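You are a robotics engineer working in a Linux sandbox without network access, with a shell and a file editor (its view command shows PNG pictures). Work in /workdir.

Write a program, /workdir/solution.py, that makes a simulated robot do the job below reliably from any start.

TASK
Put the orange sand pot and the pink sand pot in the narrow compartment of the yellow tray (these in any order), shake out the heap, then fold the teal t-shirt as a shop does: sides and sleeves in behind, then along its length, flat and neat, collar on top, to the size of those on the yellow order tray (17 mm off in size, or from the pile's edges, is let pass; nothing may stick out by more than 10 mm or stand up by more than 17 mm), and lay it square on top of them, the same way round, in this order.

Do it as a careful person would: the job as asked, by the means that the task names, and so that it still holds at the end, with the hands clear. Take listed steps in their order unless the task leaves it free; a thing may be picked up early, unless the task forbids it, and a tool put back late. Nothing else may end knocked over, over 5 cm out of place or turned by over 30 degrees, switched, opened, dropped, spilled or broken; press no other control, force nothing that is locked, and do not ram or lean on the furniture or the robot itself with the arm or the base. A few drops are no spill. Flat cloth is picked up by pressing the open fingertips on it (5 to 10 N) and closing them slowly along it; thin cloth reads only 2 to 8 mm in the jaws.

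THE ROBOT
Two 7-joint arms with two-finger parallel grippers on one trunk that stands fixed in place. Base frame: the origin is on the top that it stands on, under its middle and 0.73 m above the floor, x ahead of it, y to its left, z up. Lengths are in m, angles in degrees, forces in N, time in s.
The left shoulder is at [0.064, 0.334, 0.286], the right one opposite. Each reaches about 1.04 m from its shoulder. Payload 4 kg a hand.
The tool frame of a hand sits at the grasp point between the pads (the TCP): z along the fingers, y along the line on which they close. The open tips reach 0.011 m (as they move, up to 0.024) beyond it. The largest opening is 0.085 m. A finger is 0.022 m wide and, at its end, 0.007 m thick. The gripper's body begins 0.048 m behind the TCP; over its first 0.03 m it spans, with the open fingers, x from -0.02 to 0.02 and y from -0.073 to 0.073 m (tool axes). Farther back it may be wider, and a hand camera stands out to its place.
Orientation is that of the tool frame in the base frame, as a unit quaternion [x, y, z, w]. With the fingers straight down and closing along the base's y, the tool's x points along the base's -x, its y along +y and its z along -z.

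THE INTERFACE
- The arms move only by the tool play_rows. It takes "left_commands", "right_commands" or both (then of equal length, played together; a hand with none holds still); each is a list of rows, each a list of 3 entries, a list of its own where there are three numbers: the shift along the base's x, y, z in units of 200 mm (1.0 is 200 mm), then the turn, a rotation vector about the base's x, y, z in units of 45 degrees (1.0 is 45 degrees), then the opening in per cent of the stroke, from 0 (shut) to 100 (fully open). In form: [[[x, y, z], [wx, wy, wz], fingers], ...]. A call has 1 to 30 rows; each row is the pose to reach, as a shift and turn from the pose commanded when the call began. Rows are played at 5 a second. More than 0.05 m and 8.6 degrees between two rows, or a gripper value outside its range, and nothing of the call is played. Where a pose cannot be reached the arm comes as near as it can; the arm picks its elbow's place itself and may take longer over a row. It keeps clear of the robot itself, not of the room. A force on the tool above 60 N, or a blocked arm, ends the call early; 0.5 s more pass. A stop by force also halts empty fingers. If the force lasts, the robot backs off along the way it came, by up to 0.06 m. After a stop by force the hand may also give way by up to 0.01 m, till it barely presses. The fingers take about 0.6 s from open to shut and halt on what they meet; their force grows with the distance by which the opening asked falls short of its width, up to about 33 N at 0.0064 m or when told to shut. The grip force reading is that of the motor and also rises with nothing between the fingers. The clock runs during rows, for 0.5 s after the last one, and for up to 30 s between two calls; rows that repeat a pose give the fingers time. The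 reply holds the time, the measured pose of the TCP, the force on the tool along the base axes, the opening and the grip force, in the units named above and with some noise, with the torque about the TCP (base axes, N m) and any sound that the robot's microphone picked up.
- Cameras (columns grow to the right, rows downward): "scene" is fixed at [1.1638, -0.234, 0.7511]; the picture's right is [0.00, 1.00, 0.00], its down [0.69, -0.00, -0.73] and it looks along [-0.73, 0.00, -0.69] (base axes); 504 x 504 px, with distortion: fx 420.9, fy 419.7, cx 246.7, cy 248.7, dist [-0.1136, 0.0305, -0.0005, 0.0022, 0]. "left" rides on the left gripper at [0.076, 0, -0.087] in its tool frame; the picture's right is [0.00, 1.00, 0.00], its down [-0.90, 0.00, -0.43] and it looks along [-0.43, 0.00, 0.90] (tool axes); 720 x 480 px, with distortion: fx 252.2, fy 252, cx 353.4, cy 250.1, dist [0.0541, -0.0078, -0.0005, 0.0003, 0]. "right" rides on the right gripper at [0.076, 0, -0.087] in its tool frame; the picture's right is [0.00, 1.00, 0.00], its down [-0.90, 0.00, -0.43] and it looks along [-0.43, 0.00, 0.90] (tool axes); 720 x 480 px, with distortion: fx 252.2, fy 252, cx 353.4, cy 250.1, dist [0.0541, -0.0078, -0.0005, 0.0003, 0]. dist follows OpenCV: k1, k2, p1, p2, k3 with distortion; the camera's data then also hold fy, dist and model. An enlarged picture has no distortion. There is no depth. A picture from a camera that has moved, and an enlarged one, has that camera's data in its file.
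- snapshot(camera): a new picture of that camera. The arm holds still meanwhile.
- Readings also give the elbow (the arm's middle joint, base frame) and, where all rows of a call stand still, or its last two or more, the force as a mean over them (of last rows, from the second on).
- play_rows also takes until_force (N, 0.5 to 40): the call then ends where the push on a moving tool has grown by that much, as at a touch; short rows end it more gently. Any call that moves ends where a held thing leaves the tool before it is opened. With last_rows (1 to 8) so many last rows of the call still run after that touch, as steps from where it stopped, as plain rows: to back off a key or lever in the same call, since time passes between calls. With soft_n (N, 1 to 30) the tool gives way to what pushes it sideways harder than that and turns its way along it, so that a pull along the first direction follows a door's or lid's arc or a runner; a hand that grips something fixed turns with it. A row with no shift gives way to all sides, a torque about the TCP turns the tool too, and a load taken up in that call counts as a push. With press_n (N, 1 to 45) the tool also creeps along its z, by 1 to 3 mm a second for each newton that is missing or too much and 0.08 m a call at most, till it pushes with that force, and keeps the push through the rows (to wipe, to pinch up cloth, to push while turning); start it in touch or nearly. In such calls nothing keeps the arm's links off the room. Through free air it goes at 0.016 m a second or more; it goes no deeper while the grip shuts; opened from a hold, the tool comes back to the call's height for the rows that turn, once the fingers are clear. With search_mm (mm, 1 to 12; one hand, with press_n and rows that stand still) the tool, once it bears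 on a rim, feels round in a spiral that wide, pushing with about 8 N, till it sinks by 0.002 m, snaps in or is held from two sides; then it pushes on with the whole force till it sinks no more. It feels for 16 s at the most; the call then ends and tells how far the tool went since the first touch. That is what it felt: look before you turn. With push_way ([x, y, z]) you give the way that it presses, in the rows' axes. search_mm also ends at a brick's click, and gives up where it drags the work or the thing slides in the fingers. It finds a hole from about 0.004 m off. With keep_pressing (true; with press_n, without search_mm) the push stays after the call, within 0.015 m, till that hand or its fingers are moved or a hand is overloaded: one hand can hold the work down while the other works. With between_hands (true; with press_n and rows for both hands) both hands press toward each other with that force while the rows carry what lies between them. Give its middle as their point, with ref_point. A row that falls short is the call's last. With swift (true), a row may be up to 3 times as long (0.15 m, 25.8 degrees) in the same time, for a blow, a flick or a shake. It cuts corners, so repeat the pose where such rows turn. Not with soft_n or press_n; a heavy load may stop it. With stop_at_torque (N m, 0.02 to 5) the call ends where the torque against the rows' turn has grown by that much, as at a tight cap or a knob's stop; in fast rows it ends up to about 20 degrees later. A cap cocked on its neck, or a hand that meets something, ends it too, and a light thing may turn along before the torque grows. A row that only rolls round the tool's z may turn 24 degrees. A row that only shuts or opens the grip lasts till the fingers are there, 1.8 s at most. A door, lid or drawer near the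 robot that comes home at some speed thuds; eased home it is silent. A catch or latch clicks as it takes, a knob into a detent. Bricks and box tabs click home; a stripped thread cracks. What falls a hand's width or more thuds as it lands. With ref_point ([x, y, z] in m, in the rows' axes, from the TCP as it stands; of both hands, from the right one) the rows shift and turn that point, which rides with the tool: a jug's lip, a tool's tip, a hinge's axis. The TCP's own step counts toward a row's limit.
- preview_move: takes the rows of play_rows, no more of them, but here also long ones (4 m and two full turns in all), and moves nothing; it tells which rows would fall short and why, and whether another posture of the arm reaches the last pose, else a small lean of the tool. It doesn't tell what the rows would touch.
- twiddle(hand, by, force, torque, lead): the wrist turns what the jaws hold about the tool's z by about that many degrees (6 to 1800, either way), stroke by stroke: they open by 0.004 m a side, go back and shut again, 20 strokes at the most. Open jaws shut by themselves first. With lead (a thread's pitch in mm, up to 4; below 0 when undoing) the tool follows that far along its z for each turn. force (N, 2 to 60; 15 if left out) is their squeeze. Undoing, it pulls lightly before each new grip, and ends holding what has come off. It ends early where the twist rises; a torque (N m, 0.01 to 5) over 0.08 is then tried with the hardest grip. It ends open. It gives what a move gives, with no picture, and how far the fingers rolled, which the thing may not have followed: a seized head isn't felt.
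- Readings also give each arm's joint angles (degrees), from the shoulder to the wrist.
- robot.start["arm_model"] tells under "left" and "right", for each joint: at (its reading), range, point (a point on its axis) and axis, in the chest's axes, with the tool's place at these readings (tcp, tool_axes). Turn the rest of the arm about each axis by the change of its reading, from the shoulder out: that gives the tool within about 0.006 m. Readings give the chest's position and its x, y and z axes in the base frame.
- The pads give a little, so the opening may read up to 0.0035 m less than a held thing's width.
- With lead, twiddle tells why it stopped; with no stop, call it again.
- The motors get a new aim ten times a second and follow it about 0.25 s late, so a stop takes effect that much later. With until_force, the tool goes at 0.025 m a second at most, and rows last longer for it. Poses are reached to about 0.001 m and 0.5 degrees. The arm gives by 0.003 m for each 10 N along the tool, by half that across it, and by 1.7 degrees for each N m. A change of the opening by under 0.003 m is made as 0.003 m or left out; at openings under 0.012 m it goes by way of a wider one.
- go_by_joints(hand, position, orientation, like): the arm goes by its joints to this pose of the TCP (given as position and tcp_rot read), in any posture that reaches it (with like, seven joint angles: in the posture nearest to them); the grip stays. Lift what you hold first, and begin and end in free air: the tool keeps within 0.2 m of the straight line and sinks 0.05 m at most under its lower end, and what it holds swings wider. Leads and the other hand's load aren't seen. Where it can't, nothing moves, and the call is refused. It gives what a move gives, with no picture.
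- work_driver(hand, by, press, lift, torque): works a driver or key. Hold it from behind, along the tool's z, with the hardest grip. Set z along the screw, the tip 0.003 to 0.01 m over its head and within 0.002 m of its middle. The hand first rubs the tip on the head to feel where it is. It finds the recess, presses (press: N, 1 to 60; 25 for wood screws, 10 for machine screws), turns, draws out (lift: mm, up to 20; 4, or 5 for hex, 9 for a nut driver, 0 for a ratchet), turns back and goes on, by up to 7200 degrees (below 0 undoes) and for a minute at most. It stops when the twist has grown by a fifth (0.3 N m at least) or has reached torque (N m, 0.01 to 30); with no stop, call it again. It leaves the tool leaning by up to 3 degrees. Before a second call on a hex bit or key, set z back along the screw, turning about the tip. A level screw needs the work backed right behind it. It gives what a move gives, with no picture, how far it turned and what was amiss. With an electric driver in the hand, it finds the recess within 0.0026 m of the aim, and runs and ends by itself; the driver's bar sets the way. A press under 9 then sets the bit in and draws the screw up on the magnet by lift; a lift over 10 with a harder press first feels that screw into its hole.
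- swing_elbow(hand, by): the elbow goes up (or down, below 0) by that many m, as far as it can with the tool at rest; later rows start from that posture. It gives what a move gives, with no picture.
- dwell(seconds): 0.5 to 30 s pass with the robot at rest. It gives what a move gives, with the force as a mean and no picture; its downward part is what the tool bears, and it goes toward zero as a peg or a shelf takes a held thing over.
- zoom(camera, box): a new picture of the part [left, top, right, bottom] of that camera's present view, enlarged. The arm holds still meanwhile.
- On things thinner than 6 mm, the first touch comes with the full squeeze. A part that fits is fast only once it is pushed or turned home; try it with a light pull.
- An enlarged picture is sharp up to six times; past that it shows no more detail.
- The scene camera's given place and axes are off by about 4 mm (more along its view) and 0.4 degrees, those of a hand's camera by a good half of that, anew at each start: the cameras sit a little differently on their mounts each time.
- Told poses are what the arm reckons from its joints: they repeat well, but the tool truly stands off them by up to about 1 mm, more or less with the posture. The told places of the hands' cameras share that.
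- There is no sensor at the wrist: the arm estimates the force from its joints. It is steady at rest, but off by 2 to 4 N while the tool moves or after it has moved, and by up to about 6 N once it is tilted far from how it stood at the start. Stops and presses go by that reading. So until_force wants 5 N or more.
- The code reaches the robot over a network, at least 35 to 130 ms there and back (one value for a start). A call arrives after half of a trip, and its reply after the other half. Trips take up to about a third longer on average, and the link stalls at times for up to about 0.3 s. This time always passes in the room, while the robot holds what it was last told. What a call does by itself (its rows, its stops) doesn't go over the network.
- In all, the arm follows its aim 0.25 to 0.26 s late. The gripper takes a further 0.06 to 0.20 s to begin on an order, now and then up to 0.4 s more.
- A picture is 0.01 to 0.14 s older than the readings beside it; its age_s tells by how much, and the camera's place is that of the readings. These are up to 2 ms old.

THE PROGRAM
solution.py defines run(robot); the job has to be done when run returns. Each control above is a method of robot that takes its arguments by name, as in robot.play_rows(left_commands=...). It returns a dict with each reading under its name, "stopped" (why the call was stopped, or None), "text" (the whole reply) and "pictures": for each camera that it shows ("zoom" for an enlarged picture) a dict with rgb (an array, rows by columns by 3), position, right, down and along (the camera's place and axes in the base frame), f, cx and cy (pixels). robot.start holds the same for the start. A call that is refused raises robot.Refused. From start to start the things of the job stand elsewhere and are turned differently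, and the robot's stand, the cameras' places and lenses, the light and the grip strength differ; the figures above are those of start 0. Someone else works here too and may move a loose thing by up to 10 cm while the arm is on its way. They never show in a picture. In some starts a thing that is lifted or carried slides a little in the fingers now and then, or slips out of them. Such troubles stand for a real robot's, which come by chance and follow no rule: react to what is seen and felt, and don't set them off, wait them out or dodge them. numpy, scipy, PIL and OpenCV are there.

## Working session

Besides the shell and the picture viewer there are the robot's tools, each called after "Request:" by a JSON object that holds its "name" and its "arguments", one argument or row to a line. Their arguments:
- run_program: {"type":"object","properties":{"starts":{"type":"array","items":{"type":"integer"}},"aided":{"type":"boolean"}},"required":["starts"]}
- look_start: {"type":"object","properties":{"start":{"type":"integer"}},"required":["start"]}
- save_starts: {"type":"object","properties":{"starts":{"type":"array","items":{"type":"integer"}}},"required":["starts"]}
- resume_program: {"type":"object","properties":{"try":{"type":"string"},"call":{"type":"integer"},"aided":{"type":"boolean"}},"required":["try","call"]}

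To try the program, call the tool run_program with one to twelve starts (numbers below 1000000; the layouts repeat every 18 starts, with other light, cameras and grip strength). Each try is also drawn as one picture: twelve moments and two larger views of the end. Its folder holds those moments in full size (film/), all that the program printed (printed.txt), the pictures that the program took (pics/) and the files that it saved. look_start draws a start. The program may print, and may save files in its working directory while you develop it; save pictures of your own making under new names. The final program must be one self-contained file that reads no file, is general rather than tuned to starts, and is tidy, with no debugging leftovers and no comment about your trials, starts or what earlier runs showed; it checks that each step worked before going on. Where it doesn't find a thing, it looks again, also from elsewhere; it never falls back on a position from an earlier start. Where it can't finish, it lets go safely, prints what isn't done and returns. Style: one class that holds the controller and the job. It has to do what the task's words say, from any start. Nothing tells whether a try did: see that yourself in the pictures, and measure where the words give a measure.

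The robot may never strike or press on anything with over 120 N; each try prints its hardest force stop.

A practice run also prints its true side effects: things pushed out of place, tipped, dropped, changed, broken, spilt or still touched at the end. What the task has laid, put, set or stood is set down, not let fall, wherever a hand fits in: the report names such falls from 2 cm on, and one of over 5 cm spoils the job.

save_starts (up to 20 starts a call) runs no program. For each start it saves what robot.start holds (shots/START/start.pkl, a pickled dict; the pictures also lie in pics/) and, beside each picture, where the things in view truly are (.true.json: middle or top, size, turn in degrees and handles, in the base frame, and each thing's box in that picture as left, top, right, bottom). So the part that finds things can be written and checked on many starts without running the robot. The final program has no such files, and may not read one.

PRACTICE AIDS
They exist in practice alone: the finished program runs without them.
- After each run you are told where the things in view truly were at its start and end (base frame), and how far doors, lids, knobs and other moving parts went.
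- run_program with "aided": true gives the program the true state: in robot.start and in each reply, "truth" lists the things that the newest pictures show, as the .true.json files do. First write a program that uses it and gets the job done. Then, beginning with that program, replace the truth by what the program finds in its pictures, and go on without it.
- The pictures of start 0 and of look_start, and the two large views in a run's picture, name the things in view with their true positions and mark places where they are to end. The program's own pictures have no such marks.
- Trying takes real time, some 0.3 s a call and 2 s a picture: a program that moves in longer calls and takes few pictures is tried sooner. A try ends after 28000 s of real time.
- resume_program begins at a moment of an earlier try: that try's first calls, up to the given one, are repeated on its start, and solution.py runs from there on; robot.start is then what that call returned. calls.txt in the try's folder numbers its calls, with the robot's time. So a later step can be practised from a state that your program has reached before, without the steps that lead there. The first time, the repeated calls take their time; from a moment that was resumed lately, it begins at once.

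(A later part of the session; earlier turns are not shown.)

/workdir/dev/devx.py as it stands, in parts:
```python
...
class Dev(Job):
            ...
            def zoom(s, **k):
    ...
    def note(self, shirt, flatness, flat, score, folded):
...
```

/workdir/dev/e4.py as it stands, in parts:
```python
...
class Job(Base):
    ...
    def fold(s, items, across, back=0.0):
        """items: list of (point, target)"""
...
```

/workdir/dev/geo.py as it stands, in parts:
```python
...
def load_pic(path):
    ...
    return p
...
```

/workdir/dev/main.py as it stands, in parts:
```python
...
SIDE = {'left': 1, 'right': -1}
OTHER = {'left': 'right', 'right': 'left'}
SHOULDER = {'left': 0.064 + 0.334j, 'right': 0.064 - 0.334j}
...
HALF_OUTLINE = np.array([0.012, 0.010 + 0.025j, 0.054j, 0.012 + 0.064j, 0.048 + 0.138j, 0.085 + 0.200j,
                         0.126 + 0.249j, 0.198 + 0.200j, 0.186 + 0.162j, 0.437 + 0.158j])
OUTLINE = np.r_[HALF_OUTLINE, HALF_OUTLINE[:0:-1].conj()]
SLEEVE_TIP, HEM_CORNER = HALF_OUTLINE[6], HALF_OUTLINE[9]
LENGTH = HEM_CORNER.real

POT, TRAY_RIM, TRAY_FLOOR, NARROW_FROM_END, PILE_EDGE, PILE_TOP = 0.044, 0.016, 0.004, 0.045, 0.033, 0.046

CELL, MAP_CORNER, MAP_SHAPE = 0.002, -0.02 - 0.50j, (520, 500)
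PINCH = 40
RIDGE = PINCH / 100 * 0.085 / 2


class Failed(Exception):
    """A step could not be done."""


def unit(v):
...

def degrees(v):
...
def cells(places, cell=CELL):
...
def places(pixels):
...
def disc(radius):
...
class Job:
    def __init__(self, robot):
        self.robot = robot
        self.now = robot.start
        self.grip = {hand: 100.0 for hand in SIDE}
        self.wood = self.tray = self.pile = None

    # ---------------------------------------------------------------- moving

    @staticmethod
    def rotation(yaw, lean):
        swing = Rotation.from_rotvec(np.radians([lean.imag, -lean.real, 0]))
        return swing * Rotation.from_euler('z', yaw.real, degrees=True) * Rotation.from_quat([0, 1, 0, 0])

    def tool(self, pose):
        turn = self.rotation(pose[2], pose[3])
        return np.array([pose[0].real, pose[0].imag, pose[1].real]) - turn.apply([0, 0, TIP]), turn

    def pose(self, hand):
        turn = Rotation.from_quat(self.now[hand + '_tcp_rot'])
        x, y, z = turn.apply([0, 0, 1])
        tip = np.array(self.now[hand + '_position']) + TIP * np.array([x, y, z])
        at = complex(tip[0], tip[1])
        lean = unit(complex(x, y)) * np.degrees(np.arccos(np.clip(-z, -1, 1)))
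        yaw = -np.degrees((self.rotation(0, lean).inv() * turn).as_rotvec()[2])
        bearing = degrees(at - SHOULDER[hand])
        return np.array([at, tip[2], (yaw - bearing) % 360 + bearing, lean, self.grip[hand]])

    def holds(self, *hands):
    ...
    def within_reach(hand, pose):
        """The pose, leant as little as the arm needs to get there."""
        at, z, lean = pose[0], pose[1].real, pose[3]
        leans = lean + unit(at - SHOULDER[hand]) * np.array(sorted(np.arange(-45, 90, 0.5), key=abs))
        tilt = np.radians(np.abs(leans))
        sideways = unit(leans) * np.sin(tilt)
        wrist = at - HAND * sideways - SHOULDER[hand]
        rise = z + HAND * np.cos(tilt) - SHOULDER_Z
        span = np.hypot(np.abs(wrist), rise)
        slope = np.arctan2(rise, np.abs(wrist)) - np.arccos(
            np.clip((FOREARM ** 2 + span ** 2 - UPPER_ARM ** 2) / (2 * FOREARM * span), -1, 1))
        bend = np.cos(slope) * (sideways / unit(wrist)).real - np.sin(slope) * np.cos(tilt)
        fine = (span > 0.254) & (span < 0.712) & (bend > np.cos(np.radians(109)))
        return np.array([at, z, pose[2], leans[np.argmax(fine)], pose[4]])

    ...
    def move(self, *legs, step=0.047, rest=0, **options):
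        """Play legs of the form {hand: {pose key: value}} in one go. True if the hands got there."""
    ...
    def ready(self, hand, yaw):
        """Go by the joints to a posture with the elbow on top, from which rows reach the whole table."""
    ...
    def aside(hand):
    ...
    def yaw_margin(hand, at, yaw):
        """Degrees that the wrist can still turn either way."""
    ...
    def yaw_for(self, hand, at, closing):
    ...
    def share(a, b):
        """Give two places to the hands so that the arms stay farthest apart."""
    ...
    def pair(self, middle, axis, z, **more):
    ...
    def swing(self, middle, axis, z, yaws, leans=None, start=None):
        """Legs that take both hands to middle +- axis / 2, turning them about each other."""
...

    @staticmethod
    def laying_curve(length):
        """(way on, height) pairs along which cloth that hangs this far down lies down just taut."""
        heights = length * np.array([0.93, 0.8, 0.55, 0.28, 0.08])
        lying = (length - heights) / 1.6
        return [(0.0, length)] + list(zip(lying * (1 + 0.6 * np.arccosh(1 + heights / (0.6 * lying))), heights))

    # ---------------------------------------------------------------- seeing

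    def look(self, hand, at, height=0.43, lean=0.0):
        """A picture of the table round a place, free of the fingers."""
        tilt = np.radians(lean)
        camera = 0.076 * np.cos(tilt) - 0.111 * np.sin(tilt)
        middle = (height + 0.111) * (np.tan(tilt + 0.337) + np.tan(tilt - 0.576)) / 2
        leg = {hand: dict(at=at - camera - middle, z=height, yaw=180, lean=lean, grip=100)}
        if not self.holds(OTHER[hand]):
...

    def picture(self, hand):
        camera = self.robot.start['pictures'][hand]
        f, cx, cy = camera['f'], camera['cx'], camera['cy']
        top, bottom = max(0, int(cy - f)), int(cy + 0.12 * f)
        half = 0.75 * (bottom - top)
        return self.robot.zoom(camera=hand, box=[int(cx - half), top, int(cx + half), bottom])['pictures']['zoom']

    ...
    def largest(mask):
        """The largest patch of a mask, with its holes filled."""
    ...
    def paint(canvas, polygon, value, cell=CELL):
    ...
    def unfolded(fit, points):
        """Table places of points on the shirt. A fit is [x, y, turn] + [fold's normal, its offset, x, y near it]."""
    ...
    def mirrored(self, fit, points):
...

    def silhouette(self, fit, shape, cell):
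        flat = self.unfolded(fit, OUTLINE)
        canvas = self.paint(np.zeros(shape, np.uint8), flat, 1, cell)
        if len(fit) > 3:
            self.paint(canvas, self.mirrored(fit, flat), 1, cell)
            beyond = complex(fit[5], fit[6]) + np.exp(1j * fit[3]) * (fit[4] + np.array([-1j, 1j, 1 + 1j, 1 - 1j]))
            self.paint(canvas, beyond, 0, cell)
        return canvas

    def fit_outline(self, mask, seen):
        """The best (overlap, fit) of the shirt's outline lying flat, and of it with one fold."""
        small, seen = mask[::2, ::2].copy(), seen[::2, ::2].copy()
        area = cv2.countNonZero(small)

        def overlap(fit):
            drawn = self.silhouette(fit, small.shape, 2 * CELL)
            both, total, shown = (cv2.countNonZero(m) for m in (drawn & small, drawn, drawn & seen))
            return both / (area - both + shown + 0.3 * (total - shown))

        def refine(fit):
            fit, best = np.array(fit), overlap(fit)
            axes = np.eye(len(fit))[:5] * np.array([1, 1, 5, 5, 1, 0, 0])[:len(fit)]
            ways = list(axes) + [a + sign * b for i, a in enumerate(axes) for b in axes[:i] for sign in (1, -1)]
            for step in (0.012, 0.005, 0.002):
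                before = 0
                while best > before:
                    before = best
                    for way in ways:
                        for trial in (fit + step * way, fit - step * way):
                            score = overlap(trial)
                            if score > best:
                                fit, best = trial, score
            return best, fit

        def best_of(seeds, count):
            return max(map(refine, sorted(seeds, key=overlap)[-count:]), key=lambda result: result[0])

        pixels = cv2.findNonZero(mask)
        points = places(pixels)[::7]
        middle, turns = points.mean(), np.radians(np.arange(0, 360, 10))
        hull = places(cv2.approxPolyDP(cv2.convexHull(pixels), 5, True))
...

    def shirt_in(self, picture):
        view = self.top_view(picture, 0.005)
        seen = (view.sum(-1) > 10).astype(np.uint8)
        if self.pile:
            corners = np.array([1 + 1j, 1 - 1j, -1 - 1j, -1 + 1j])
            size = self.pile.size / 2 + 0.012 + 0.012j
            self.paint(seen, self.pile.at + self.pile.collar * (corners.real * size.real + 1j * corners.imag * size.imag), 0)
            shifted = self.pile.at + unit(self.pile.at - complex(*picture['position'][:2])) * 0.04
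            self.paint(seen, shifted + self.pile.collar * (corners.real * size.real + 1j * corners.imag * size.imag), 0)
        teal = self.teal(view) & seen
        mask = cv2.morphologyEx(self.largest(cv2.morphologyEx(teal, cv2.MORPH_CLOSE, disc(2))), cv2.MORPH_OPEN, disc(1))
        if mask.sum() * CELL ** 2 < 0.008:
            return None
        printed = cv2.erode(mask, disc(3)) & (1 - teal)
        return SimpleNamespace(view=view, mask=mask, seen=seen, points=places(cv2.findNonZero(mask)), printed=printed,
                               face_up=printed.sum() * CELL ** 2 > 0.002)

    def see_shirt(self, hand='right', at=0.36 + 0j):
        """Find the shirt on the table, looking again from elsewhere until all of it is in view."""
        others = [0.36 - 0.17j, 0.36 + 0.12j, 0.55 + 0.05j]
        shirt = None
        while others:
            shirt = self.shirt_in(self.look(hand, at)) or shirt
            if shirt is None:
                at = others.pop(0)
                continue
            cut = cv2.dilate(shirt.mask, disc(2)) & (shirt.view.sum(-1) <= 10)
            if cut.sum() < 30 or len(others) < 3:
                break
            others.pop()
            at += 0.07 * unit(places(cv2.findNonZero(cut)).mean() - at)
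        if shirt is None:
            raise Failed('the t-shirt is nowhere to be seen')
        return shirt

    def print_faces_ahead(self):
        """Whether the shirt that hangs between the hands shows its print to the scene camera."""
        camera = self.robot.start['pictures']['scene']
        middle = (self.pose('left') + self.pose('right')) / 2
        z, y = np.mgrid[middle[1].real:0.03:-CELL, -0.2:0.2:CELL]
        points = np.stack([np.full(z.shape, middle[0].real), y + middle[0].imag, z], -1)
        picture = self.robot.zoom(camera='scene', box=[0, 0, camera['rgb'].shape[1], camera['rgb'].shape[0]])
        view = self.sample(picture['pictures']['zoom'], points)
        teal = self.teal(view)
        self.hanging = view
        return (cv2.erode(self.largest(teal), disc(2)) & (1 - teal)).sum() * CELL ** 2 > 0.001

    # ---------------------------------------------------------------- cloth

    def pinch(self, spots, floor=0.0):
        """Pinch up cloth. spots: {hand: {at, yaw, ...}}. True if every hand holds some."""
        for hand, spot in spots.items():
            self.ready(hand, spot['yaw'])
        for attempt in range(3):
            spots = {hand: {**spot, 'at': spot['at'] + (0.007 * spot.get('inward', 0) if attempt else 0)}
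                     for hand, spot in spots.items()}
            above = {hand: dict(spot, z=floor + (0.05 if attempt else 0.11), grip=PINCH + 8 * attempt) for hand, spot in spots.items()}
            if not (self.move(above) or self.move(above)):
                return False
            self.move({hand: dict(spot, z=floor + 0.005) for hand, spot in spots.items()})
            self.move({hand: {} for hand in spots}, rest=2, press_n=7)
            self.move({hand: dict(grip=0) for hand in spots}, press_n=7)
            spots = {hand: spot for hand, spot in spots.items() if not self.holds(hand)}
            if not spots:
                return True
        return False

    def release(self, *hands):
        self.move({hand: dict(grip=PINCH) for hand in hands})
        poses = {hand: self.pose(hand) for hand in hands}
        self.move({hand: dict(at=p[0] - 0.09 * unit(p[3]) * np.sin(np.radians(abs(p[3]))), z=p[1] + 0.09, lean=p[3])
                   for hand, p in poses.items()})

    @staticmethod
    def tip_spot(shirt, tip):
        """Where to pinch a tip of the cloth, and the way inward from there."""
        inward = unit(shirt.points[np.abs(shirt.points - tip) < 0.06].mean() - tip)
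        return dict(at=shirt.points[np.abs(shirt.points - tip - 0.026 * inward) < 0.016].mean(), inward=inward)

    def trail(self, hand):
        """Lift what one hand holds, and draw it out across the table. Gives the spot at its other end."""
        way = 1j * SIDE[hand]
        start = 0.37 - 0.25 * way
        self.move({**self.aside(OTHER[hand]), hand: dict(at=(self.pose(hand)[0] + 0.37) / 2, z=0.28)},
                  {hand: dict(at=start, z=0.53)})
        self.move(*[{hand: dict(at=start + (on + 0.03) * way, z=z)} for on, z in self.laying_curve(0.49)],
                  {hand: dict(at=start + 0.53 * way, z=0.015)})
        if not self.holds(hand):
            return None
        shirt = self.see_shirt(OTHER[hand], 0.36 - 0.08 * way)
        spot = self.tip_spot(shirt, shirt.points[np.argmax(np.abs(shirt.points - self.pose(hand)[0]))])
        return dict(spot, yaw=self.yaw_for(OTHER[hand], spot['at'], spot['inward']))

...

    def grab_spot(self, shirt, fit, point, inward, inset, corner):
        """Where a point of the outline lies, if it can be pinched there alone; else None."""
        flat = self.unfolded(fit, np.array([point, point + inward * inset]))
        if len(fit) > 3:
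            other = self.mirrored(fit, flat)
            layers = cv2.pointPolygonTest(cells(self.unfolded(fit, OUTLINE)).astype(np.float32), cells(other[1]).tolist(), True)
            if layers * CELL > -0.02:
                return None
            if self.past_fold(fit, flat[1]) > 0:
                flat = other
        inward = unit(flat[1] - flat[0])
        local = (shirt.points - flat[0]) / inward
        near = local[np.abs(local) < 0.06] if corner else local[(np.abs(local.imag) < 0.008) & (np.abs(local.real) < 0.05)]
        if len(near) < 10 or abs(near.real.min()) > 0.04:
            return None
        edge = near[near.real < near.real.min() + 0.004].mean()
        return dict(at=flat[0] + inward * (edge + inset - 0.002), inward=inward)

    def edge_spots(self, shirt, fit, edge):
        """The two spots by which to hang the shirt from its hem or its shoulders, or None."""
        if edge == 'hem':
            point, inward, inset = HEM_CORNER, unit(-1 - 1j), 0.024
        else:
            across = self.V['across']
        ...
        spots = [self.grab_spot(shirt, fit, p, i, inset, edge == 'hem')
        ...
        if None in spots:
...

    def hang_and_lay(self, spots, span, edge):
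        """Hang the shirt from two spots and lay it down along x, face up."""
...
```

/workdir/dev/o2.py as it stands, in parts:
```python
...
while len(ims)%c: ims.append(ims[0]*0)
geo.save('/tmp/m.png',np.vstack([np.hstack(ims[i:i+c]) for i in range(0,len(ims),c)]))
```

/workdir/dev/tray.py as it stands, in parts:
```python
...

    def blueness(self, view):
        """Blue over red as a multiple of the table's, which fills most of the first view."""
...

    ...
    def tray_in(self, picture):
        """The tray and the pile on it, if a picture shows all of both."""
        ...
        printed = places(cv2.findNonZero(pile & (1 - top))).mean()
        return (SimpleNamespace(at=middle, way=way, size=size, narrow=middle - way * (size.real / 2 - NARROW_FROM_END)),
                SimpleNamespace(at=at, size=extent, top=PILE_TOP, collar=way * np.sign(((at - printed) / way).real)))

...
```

```bash
cd /workdir/dev; cp main.py main_008.py; cp tray.py tray_008.py; python3 - <<'E'
import re
s=open('main.py').read()
def rep(a,b,cnt=1):
    global s
    assert s.count(a)>=1,a
    s=s.replace(a,b)
def cut(start,end,new):
    global s
    i=s.index(start); j=s.index(end,i) if end else len(s)
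    s=s[:i]+new+s[j:]
rep("SLEEVE_TIP, HEM_CORNER = HALF_OUTLINE[6], HALF_OUTLINE[9]\nLENGTH = HEM_CORNER.real\n",
    "BODY = OUTLINE[np.abs(OUTLINE.imag) < 0.17]\nHEM_CORNER = HALF_OUTLINE[-1]\nLENGTH = HEM_CORNER.real\n")
rep("PINCH = 40\nRIDGE = PINCH / 100 * 0.085 / 2\n","STROKE, PINCH, FRICTION = 0.085, 40, 0.6\nRIDGE = PINCH / 100 * STROKE / 2\n")
rep("        self.wood = self.tray = self.pile = None\n","        self.wood = {}\n        self.tray = self.pile = None\n")
rep("        return np.array([at, z, pose[2], leans[np.argmax(fine)], pose[4]])",
    "        bearing = degrees(at - SHOULDER[hand])\n        return np.array([at, z, np.clip(pose[2].real, bearing + 9, bearing + 351), leans[np.argmax(fine)], pose[4]])")
cut("    @staticmethod\n    def laying_curve","    # ---------------------------------------------------------------- seeing",'''    @staticmethod
    def laying_curve(length):
        """(way on, height) pairs along which cloth that hangs this far down lies down just taut."""
        heights = length * np.array([0.93, 0.8, 0.55, 0.3, 0.1])
        lying = length + FRICTION * heights - np.sqrt((length + FRICTION * heights) ** 2 - length ** 2 + heights ** 2)
        return [(0.0, length)] + list(zip(lying * (1 + FRICTION * np.arccosh(1 + heights / (FRICTION * lying))), heights))

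''')
cut("        return self.robot.zoom(camera=hand, box","    @staticmethod\n    def largest",'''        picture = self.robot.zoom(camera=hand, box=[int(cx - half), top, int(cx + half), bottom])['pictures']['zoom']
        if hand not in self.wood:
            view = self.top_view(picture, 0)
            colours = view[view[..., 0] > 10]
            self.wood[hand] = np.median(colours / colours[:, :1], axis=0)
        return dict(picture, rgb=picture['rgb'] / self.wood[hand])

    @staticmethod
    def top_view(picture, z):
        """What a picture shows of a level plane, as a map; black where it shows nothing."""
        x, y = np.mgrid[:MAP_SHAPE[0], :MAP_SHAPE[1]] * CELL
        rays = np.stack([x + MAP_CORNER.real, y + MAP_CORNER.imag, np.full(MAP_SHAPE, z)], -1) - picture['position']
        depth = np.maximum(rays @ picture['along'], 1e-3)
        columns = picture['cx'] + picture['f'] * (rays @ picture['right']) / depth
        rows = picture['cy'] + picture['f'] * (rays @ picture['down']) / depth
        rgb = cv2.GaussianBlur(np.asarray(picture['rgb'], np.float32), (0, 0), 0.8)
        return cv2.remap(rgb, columns.astype(np.float32), rows.astype(np.float32), cv2.INTER_LINEAR)

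    @staticmethod
    def teal(view):
        red, green, blue = cv2.split(view)
        return ((green > 1.42 * red) & (blue < 1.7 * green) & (green > 20)).astype(np.uint8)

''')
rep("    def picture(self, hand):\n","    def picture(self, hand):\n        \"\"\"A picture from a hand, its colours balanced so that the table is grey.\"\"\"\n")
cut("    def silhouette","    def shirt_in",'''    def silhouette(self, fit, shape, cell):
        """The fitted shirt as a map: 1 where it has only a sleeve, 3 where it has its body."""
        canvas = np.zeros(shape, np.uint8)
        for outline, value in ((OUTLINE, 1), (BODY, 3)):
            flat = self.unfolded(fit, outline)
            self.paint(canvas, flat, value, cell)
            if len(fit) > 3:
                self.paint(canvas, self.mirrored(fit, flat), value, cell)
        if len(fit) > 3:
            beyond = complex(fit[5], fit[6]) + np.exp(1j * fit[3]) * (fit[4] + np.array([-1j, 1j, 1 + 1j, 1 - 1j]))
            self.paint(canvas, beyond, 0, cell)
        return canvas

    def best_fit(self, shirt, seeds, count):
        """Refine the most promising seeds. Gives the best (overlap, fit); a hidden sleeve costs little."""
        cloth = shirt.mask[::2, ::2].copy()
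        bare = 2 * (shirt.seen[::2, ::2] & (1 - cloth))
        area = cv2.countNonZero(cloth)

        def overlap(fit):
            drawn = self.silhouette(fit, cloth.shape, 2 * CELL)
            both, total, missing = (cv2.countNonZero(m) for m in (drawn & cloth, drawn, drawn & bare))
            return both / (area + missing + 0.3 * (total - both - missing))

        def refine(fit):
            fit, best = np.array(fit), overlap(fit)
            axes = np.eye(len(fit))[:5] * np.array([1, 1, 5, 5, 1, 0, 0])[:len(fit)]
            ways = list(axes) + [a + sign * b for i, a in enumerate(axes) for b in axes[:i] for sign in (1, -1)]
            for step in (0.012, 0.005, 0.002):
                before = 0
                while best > before:
                    before = best
                    for way in ways:
                        for trial in (fit + step * way, fit - step * way):
                            score = overlap(trial)
                            if score > best:
                                fit, best = trial, score
            return best, fit

        return max(map(refine, sorted(seeds, key=overlap)[-count:]), key=lambda result: result[0])

    def fit_outline(self, shirt):
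        """The best (overlap, fit) of the shirt's outline, lying flat or with one fold."""
        middle, turns = shirt.points.mean(), np.radians(np.arange(0, 360, 10))
        fits = [self.best_fit(shirt, [[middle.real, middle.imag, turn] for turn in turns], 4)]
        hull = places(cv2.approxPolyDP(cv2.convexHull(cv2.findNonZero(shirt.mask)), 5, True))
        for a, b in sorted(zip(hull, np.roll(hull, 1)), key=lambda edge: -abs(edge[0] - edge[1]))[:4]:
            near, normal = (a + b) / 2, 1j * unit(a - b)
            normal *= np.sign(((near - middle) / normal).real)
            local, seeds = (hull - near) / normal, []
            for turn in turns:
                shape = (OUTLINE - LENGTH / 2) * np.exp(1j * turn) / normal
                for along in (local.imag.min() - shape.imag.min(), local.imag.max() - shape.imag.max()):
                    for back in (0, 0.03):
                        at = near + normal * complex(local.real.min() - shape.real.min() - back, along)
                        seeds.append([at.real, at.imag, turn, np.angle(normal), -0.008, near.real, near.imag])
            fits.append(self.best_fit(shirt, seeds, 3))
        return max(fits, key=lambda result: result[0] + 0.03 * (len(result[1]) == 3))

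''')
cut("    def shirt_in","    def see_shirt",'''    def shirt_in(self, picture, z):
        view = self.top_view(picture, z)
        seen = (view.sum(-1) > 10).astype(np.uint8)
        size = self.pile.size / 2 + 0.012 + 0.012j
        corners = self.pile.at + self.pile.collar * np.array([size, size.conjugate(), -size, -size.conjugate()])
        for parallax in (0, 0.04):
            self.paint(seen, corners + parallax * unit(self.pile.at - complex(*picture['position'][:2])), 0)
        teal = self.teal(view) & seen
        mask = cv2.morphologyEx(self.largest(cv2.morphologyEx(teal, cv2.MORPH_CLOSE, disc(2))), cv2.MORPH_OPEN, disc(1))
        if mask.sum() * CELL ** 2 < 0.008:
            return None
        printed = cv2.erode(mask, disc(3)) & (1 - teal) & (view[..., 0] > 0.7 * np.median(view[..., 0][seen > 0]))
        return SimpleNamespace(view=view, mask=mask, seen=seen, points=places(cv2.findNonZero(mask)),
                               printed=places(cv2.findNonZero(printed)) if printed.sum() * CELL ** 2 > 0.0008 else None)

''')
rep("    def see_shirt(self, hand='right', at=0.36 + 0j):","    def see_shirt(self, hand='right', at=0.36 + 0j, z=0.005):")
rep("self.shirt_in(self.look(hand, at)) or shirt","self.shirt_in(self.look(hand, at), z) or shirt")
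cut("    def print_faces_ahead","    def release",'''    # ---------------------------------------------------------------- cloth

    def pinch(self, spots, floor=0.0, opening=PINCH):
        """Pinch up cloth. spots: {hand: {at, yaw, inward}}."""
        for hand, spot in spots.items():
            if not self.holds(OTHER[hand]):
                self.ready(hand, spot['yaw'])
        for attempt in range(3):
            spots = {hand: {**spot, 'at': spot['at'] + (0.007 * spot['inward'] if attempt else 0)} for hand, spot in spots.items()}
            above = {hand: dict(spot, z=floor + (0.05 if attempt else 0.11), grip=opening + 8 * attempt) for hand, spot in spots.items()}
            if not (self.move(above) or self.move(above)):
                break
            self.move({hand: dict(spot, z=floor + 0.005) for hand, spot in spots.items()})
            self.move({hand: {} for hand in spots}, rest=2, press_n=7)
            if self.V['quick']:
                self.move({hand: dict(z=self.pose(hand)[1] - 0.0006, grip=0) for hand in spots}, rest=3, press_n=7)
            else:
                self.move({hand: dict(grip=0) for hand in spots}, press_n=7)
            spots = {hand: spot for hand, spot in spots.items() if not self.holds(hand)}
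            if not spots:
                return
        raise Slipped('the cloth could not be pinched up')

    def carry(self, *legs, **options):
        """Move with cloth in hand, and make sure that it is still there."""
        hands = [hand for hand in SIDE if self.grip[hand] == 0]
        self.move(*legs, **options)
        if self.now['stopped'] or not self.holds(*hands):
            raise Slipped('the cloth slipped or caught on the way')

''')
rep('''    """A step could not be done."""
''','''    """The job cannot go on."""


class Slipped(Exception):
    """A step with the cloth went wrong, and may be tried again."""
''')
cut("    def trail(","    def grab_spot",'''    def flap_spot(self, shirt):
        """Where to pinch the flap that sticks out most from the bulk of the cloth."""
        depth = cv2.distanceTransform(shirt.mask, cv2.DIST_L2, 5)
        radius = 0.65 * depth.max()
        beyond = (cv2.distanceTransform((depth < radius).astype(np.uint8), cv2.DIST_L2, 5) - radius) * shirt.mask
        beyond[:int(cells(0.11)[1])] = beyond[int(cells(0.64)[1]):] = 0
        flap = self.largest((beyond > min(3, beyond.max() / 2)).astype(np.uint8))
        return self.tip_spot(shirt, places(cv2.minMaxLoc(beyond * flap)[3])[0])

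    def shake_out(self, shirt):
        """Take the heap by a tip, draw it out, take its other end too, shake it and lay it down."""
        spot = self.flap_spot(shirt)
        hand = 'left' if 0.27 < abs(spot['at'] - SHOULDER['left']) < 0.66 else 'right'
        other, way = OTHER[hand], 1j * SIDE[hand]
        self.move(self.aside(other))
        self.pinch({hand: dict(spot, yaw=self.yaw_for(hand, spot['at'], spot['inward']))})
        start = 0.37 - 0.25 * way
        self.carry({hand: dict(at=(spot['at'] + 0.37) / 2, z=0.28)}, {hand: dict(at=start, z=0.53)})
        self.carry(*[{hand: dict(at=start + (on + 0.03) * way, z=z)} for on, z in self.laying_curve(0.49)],
                   {hand: dict(at=start + 0.53 * way, z=0.015)})
        shirt = self.see_shirt(other, 0.36 - 0.08 * way)
        spot = self.tip_spot(shirt, shirt.points[np.argmax(np.abs(shirt.points - self.pose(hand)[0]))])
        self.pinch({other: dict(spot, yaw=self.yaw_for(other, spot['at'], spot['inward']))})
        span = min(abs(self.pose('left')[0] - self.pose('right')[0]), 0.47)
        self.carry(*self.swing(0.46, 1j * span, 0.40, {hand: self.pose(hand)[2] for hand in SIDE}))
        self.carry(*[self.pair(0.46 + ahead, 1j * span, z) for ahead, z in [(0.03, 0.46), (0.03, 0.46), (0, 0.38), (0, 0.38)] * 2],
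                   swift=True)
        self.lay(0.26, -1, 1j * span, 0.32, slip=0.04)

    def lay(self, end, way, axis, length, slip=0.02, clear=0.025, level=0.0, **more):
        """Lay down what hangs from both hands, drawing it along a way until the hands are at end."""
        touch = end - way * (length + slip)
        self.carry(self.pair(touch - way * 1.5 * clear, axis, level + length + clear, **more), rest=2)
        legs = [self.pair(touch + way * (on + slip * min(1, 3 * on / length)), axis, level + z, **more)
                for on, z in self.laying_curve(length)]
        self.carry(*legs, self.pair(end, axis, level + 0.006, **more), step=0.04)
        self.release(*SIDE)

''')
cut("    def edge_spots",None,'''    def hang_and_lay(self, shirt, fit, edge):
        """Hang the shirt by its hem or its shoulders and lay it down along x, face up.

        Gives the fit that it should have then, or None if that edge can't be had.
        """
        point, inward, inset = GRIPS[edge]
        spots = [self.grab_spot(shirt, fit, p, i, inset, edge == 'hem')
                 for p, i in ((point, inward), (np.conj(point), np.conj(inward)))]
        if None in spots:
            return None
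        hands = self.share(spots[0]['at'], spots[1]['at'])
        spots = dict(zip(hands, spots))
        held = point + inward * inset
        axis = spots['left']['at'] - spots['right']['at']
        turn, yaws = degrees(1j / axis), {}
        for hand, spot in spots.items():
            twist = (degrees(1j * axis / spot['inward']) + 90) % 180 - 90
            ends = [x + 1j * held.imag * SIDE[hand] for x in (0.15, 0.65)]
            spot['yaw'] = max((degrees(spot['inward']) + 90 + 180 * k for k in (-1, 0, 1, 2)), key=lambda yaw: min(
                [self.yaw_margin(hand, spot['at'], yaw)] + [self.yaw_margin(hand, at, yaw + turn + twist) for at in ends]))
            yaws[hand] = spot['yaw'] + turn + twist
        self.pinch(spots)
        axis = 1j * (2 * held.imag + (self.V['hem'] if edge == 'hem' else 0))
        length = max(held.real, LENGTH - held.real)
        self.carry(*self.swing(0.40, axis, length + 0.04, yaws), rest=1)
        down = SIDE[hands[0]] * (-1 if shirt.printed is None else 1)
        way = down if edge == 'hem' else -down
        middle = min(0.355, self.tray.near - 0.012 - LENGTH / 2) - (0.035j if way > 0 else 0.01j)
        self.lay(middle + way * (length - LENGTH / 2), way, axis, length, **(dict(slip=0.0, clear=0.015) if way > 0 else {}))
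        return [middle.real, middle.imag, np.angle(down)]

    @staticmethod
    def extent(points, origin, way):
        """How far the cloth reaches back and forth along a line."""
        local = (points - origin) / way
        on = local.real[np.abs(local.imag) < 0.004]
        return np.array([on.min() - CELL / 2, on.max() + CELL / 2]) if len(on) else np.zeros(2)

    def lies_open(self, shirt, fit):
        """Whether the shirt lies face up along x, with no part of its body turned under."""
        if len(fit) > 3 or shirt.printed is None or abs(np.sin(fit[2])) > 0.3:
            return False
        down, middle = np.exp(1j * fit[2]), complex(fit[0], fit[1])
        short = [LENGTH - np.interp(abs(across), HALF_OUTLINE.imag[:7], HALF_OUTLINE.real[:7])
                 - np.ptp(self.extent(shirt.points, middle + 1j * across * down, down)) for across in (-0.09, 0, 0.09)]
        narrow = [2 * HEM_CORNER.imag - np.ptp(self.extent(shirt.points, middle + on * down, 1j * down)) for on in (0.06, 0.16)]
        self.log('open?', np.round(short, 3), np.round(narrow, 3))
        return np.abs(short + narrow).max() < self.V['open'] and ((shirt.printed.mean() - middle) / down).real < 0

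    def spread(self):
        """Work the shirt until it lies open. Gives what is seen of it, and its fit."""
        expected, edges, passes = None, ['hem', 'shoulders'], 0
        for attempt in range(self.V['rounds']):
            shirt = self.see_shirt()
            score, fit = self.best_fit(shirt, [expected], 1) if expected else (0, None)
            if score < 0.8:
                score, fit = self.fit_outline(shirt)
            self.note(shirt, score, fit)
            if score > 0.85 and self.lies_open(shirt, fit):
                return shirt, fit
            if attempt == self.V['rounds'] - 1:
                break
            expected = None
            try:
                for edge in edges if score > 0.8 + 0.06 * (len(fit) > 3) and passes < 4 else ():
                    expected = self.hang_and_lay(shirt, fit, edge)
                    if expected:
                        edges, passes = sorted(edges, key=lambda e: e == edge), passes + 1
                        break
                else:
                    edges, passes = ['hem', 'shoulders'], 0
                    self.shake_out(shirt)
            except Slipped as trouble:
                self.log('slipped', trouble)
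                self.let_go()
        raise Failed('the t-shirt would not lie open')

    def let_go(self):
        """Lower whatever the hands hold and open them."""
        hands = [hand for hand in SIDE if self.grip[hand] == 0]
        if hands:
            self.release(*hands)
''')
rep("LENGTH = HEM_CORNER.real\n","LENGTH = HEM_CORNER.real\nGRIPS = {'hem': (HEM_CORNER, -0.707 - 0.707j, 0.024), 'shoulders': (0.044 + 0.13j, 0.912 - 0.41j, 0.018)}\n")
open('main.py','w').write(s)

s=open('tray.py').read()
cut("    def blueness","    @staticmethod\n    def box",'''    @staticmethod
    def blueness(view):
        return np.where(view.sum(-1) > 10, view[..., 2] / (view[..., 0] + 1), 1)

''')
rep("SimpleNamespace(at=middle, way=way, size=size, narrow=middle - way * (size.real / 2 - NARROW_FROM_END))",
    "SimpleNamespace(at=middle, way=way, size=size, near=corners.real.min(),\n                                narrow=middle - way * (size.real / 2 - NARROW_FROM_END))")
open('tray.py','w').write(s)
E
cat > ft.py <<'E'
import sys,glob,json,re,time,numpy as np,cv2
from geo import load_pic
exec(open('main.py').read()+open('tray.py').read())
class R: start={}
run=sys.argv[1]; ims=[]
for k in sys.argv[2].split(','):
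    j=Job(R); j.V=dict(open=0.018); j.log=lambda *a: out.append(' '.join(map(str,a)))
    fs=sorted(glob.glob(f'../runs/{run}_start{k}/pics/*zoom.png'))
    p=load_pic(fs[0]); v=j.top_view(p,0); c=v[v[...,0]>10]; w=np.median(c/c[:,:1],axis=0)
    j.tray,j.pile=j.tray_in(dict(p,rgb=p['rgb']/w)); print(k,'wood',np.round(w,3),'near',round(j.tray.near,3),np.round(j.pile.size,3))
    for f in fs:
        p=load_pic(f)
        if abs(p['position'][0]-0.44)>0.012 or abs(p['position'][1])>0.012: continue
        sh=j.shirt_in(dict(p,rgb=p['rgb']/w),0.005); out=[]
        t=time.time(); sc,fit=j.fit_outline(sh); t=time.time()-t
        ok=j.lies_open(sh,fit)
        im=np.clip(sh.view*w,0,255).astype(np.uint8)
        s=j.silhouette(fit,MAP_SHAPE,CELL); cv2.drawContours(im,cv2.findContours(s,0,1)[0],-1,(255,0,0),1)
        cv2.circle(im,tuple(cells(j.flap_spot(sh)['at']).astype(int).tolist()),4,(255,255,0),-1)
        for e,col in (('hem',(0,0,255)),('shoulders',(255,0,255))):
            pt,iw,ins=GRIPS[e]
            sp=[j.grab_spot(sh,fit,a,b,ins,e=='hem') for a,b in ((pt,iw),(np.conj(pt),np.conj(iw)))]
            if None not in sp and sc>0.8:
                for q in sp: cv2.circle(im,tuple(cells(q['at']).astype(int).tolist()),4,col,-1)
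        im=np.ascontiguousarray(im[45:345,80:400,::-1]); cv2.putText(im,f"{k}:{f[-12:-9]} {sc:.2f} {len(fit)} {'up' if sh.printed is not None else ''} {ok} {t:.1f}s",(3,14),0,0.55,(255,255,255),1)
        if out: print('  ',f[-12:-9],round(sc,3),out)
        ims.append(cv2.resize(im,None,fx=.66,fy=.66,interpolation=cv2.INTER_AREA))
c=9
while len(ims)%c: ims.append(ims[0]*0)
cv2.imwrite('/tmp/m.png',np.vstack([np.hstack(ims[i:i+c]) for i in range(0,len(ims),c)]))
E
python3 ft.py 008 0,1,2,3,4,5,6,7,8,9,10,11
```

```text
0 wood [1.    0.844 0.592] near 0.606 (0.222+0.185j)
1 wood [1.    0.849 0.595] near 0.579 (0.222+0.183j)
   106 0.945 ['open? [0.008 0.011 0.01 ] [-0.008 -0.004]']
2 wood [1.    0.85  0.592] near 0.613 (0.22+0.183j)
3 wood [1.    0.831 0.572] near 0.595 (0.224+0.185j)
4 wood [1.    0.889 0.68 ] near 0.612 (0.223+0.184j)
5 wood [1.    0.842 0.594] near 0.609 (0.223+0.185j)
6 wood [1.    0.895 0.671] near 0.66 (0.221+0.185j)
7 wood [1.    0.832 0.621] near 0.564 (0.222+0.182j)
8 wood [1.    0.836 0.585] near 0.621 (0.222+0.182j)
9 wood [1.    0.868 0.616] near 0.564 (0.22+0.182j)
10 wood [1.    0.875 0.635] near 0.6 (0.224+0.184j)
11 wood [1.    0.851 0.605] near 0.591 (0.221+0.183j)
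   119 0.93 ['open? [0.009 0.016 0.013] [-0.003 -0.001]']
```

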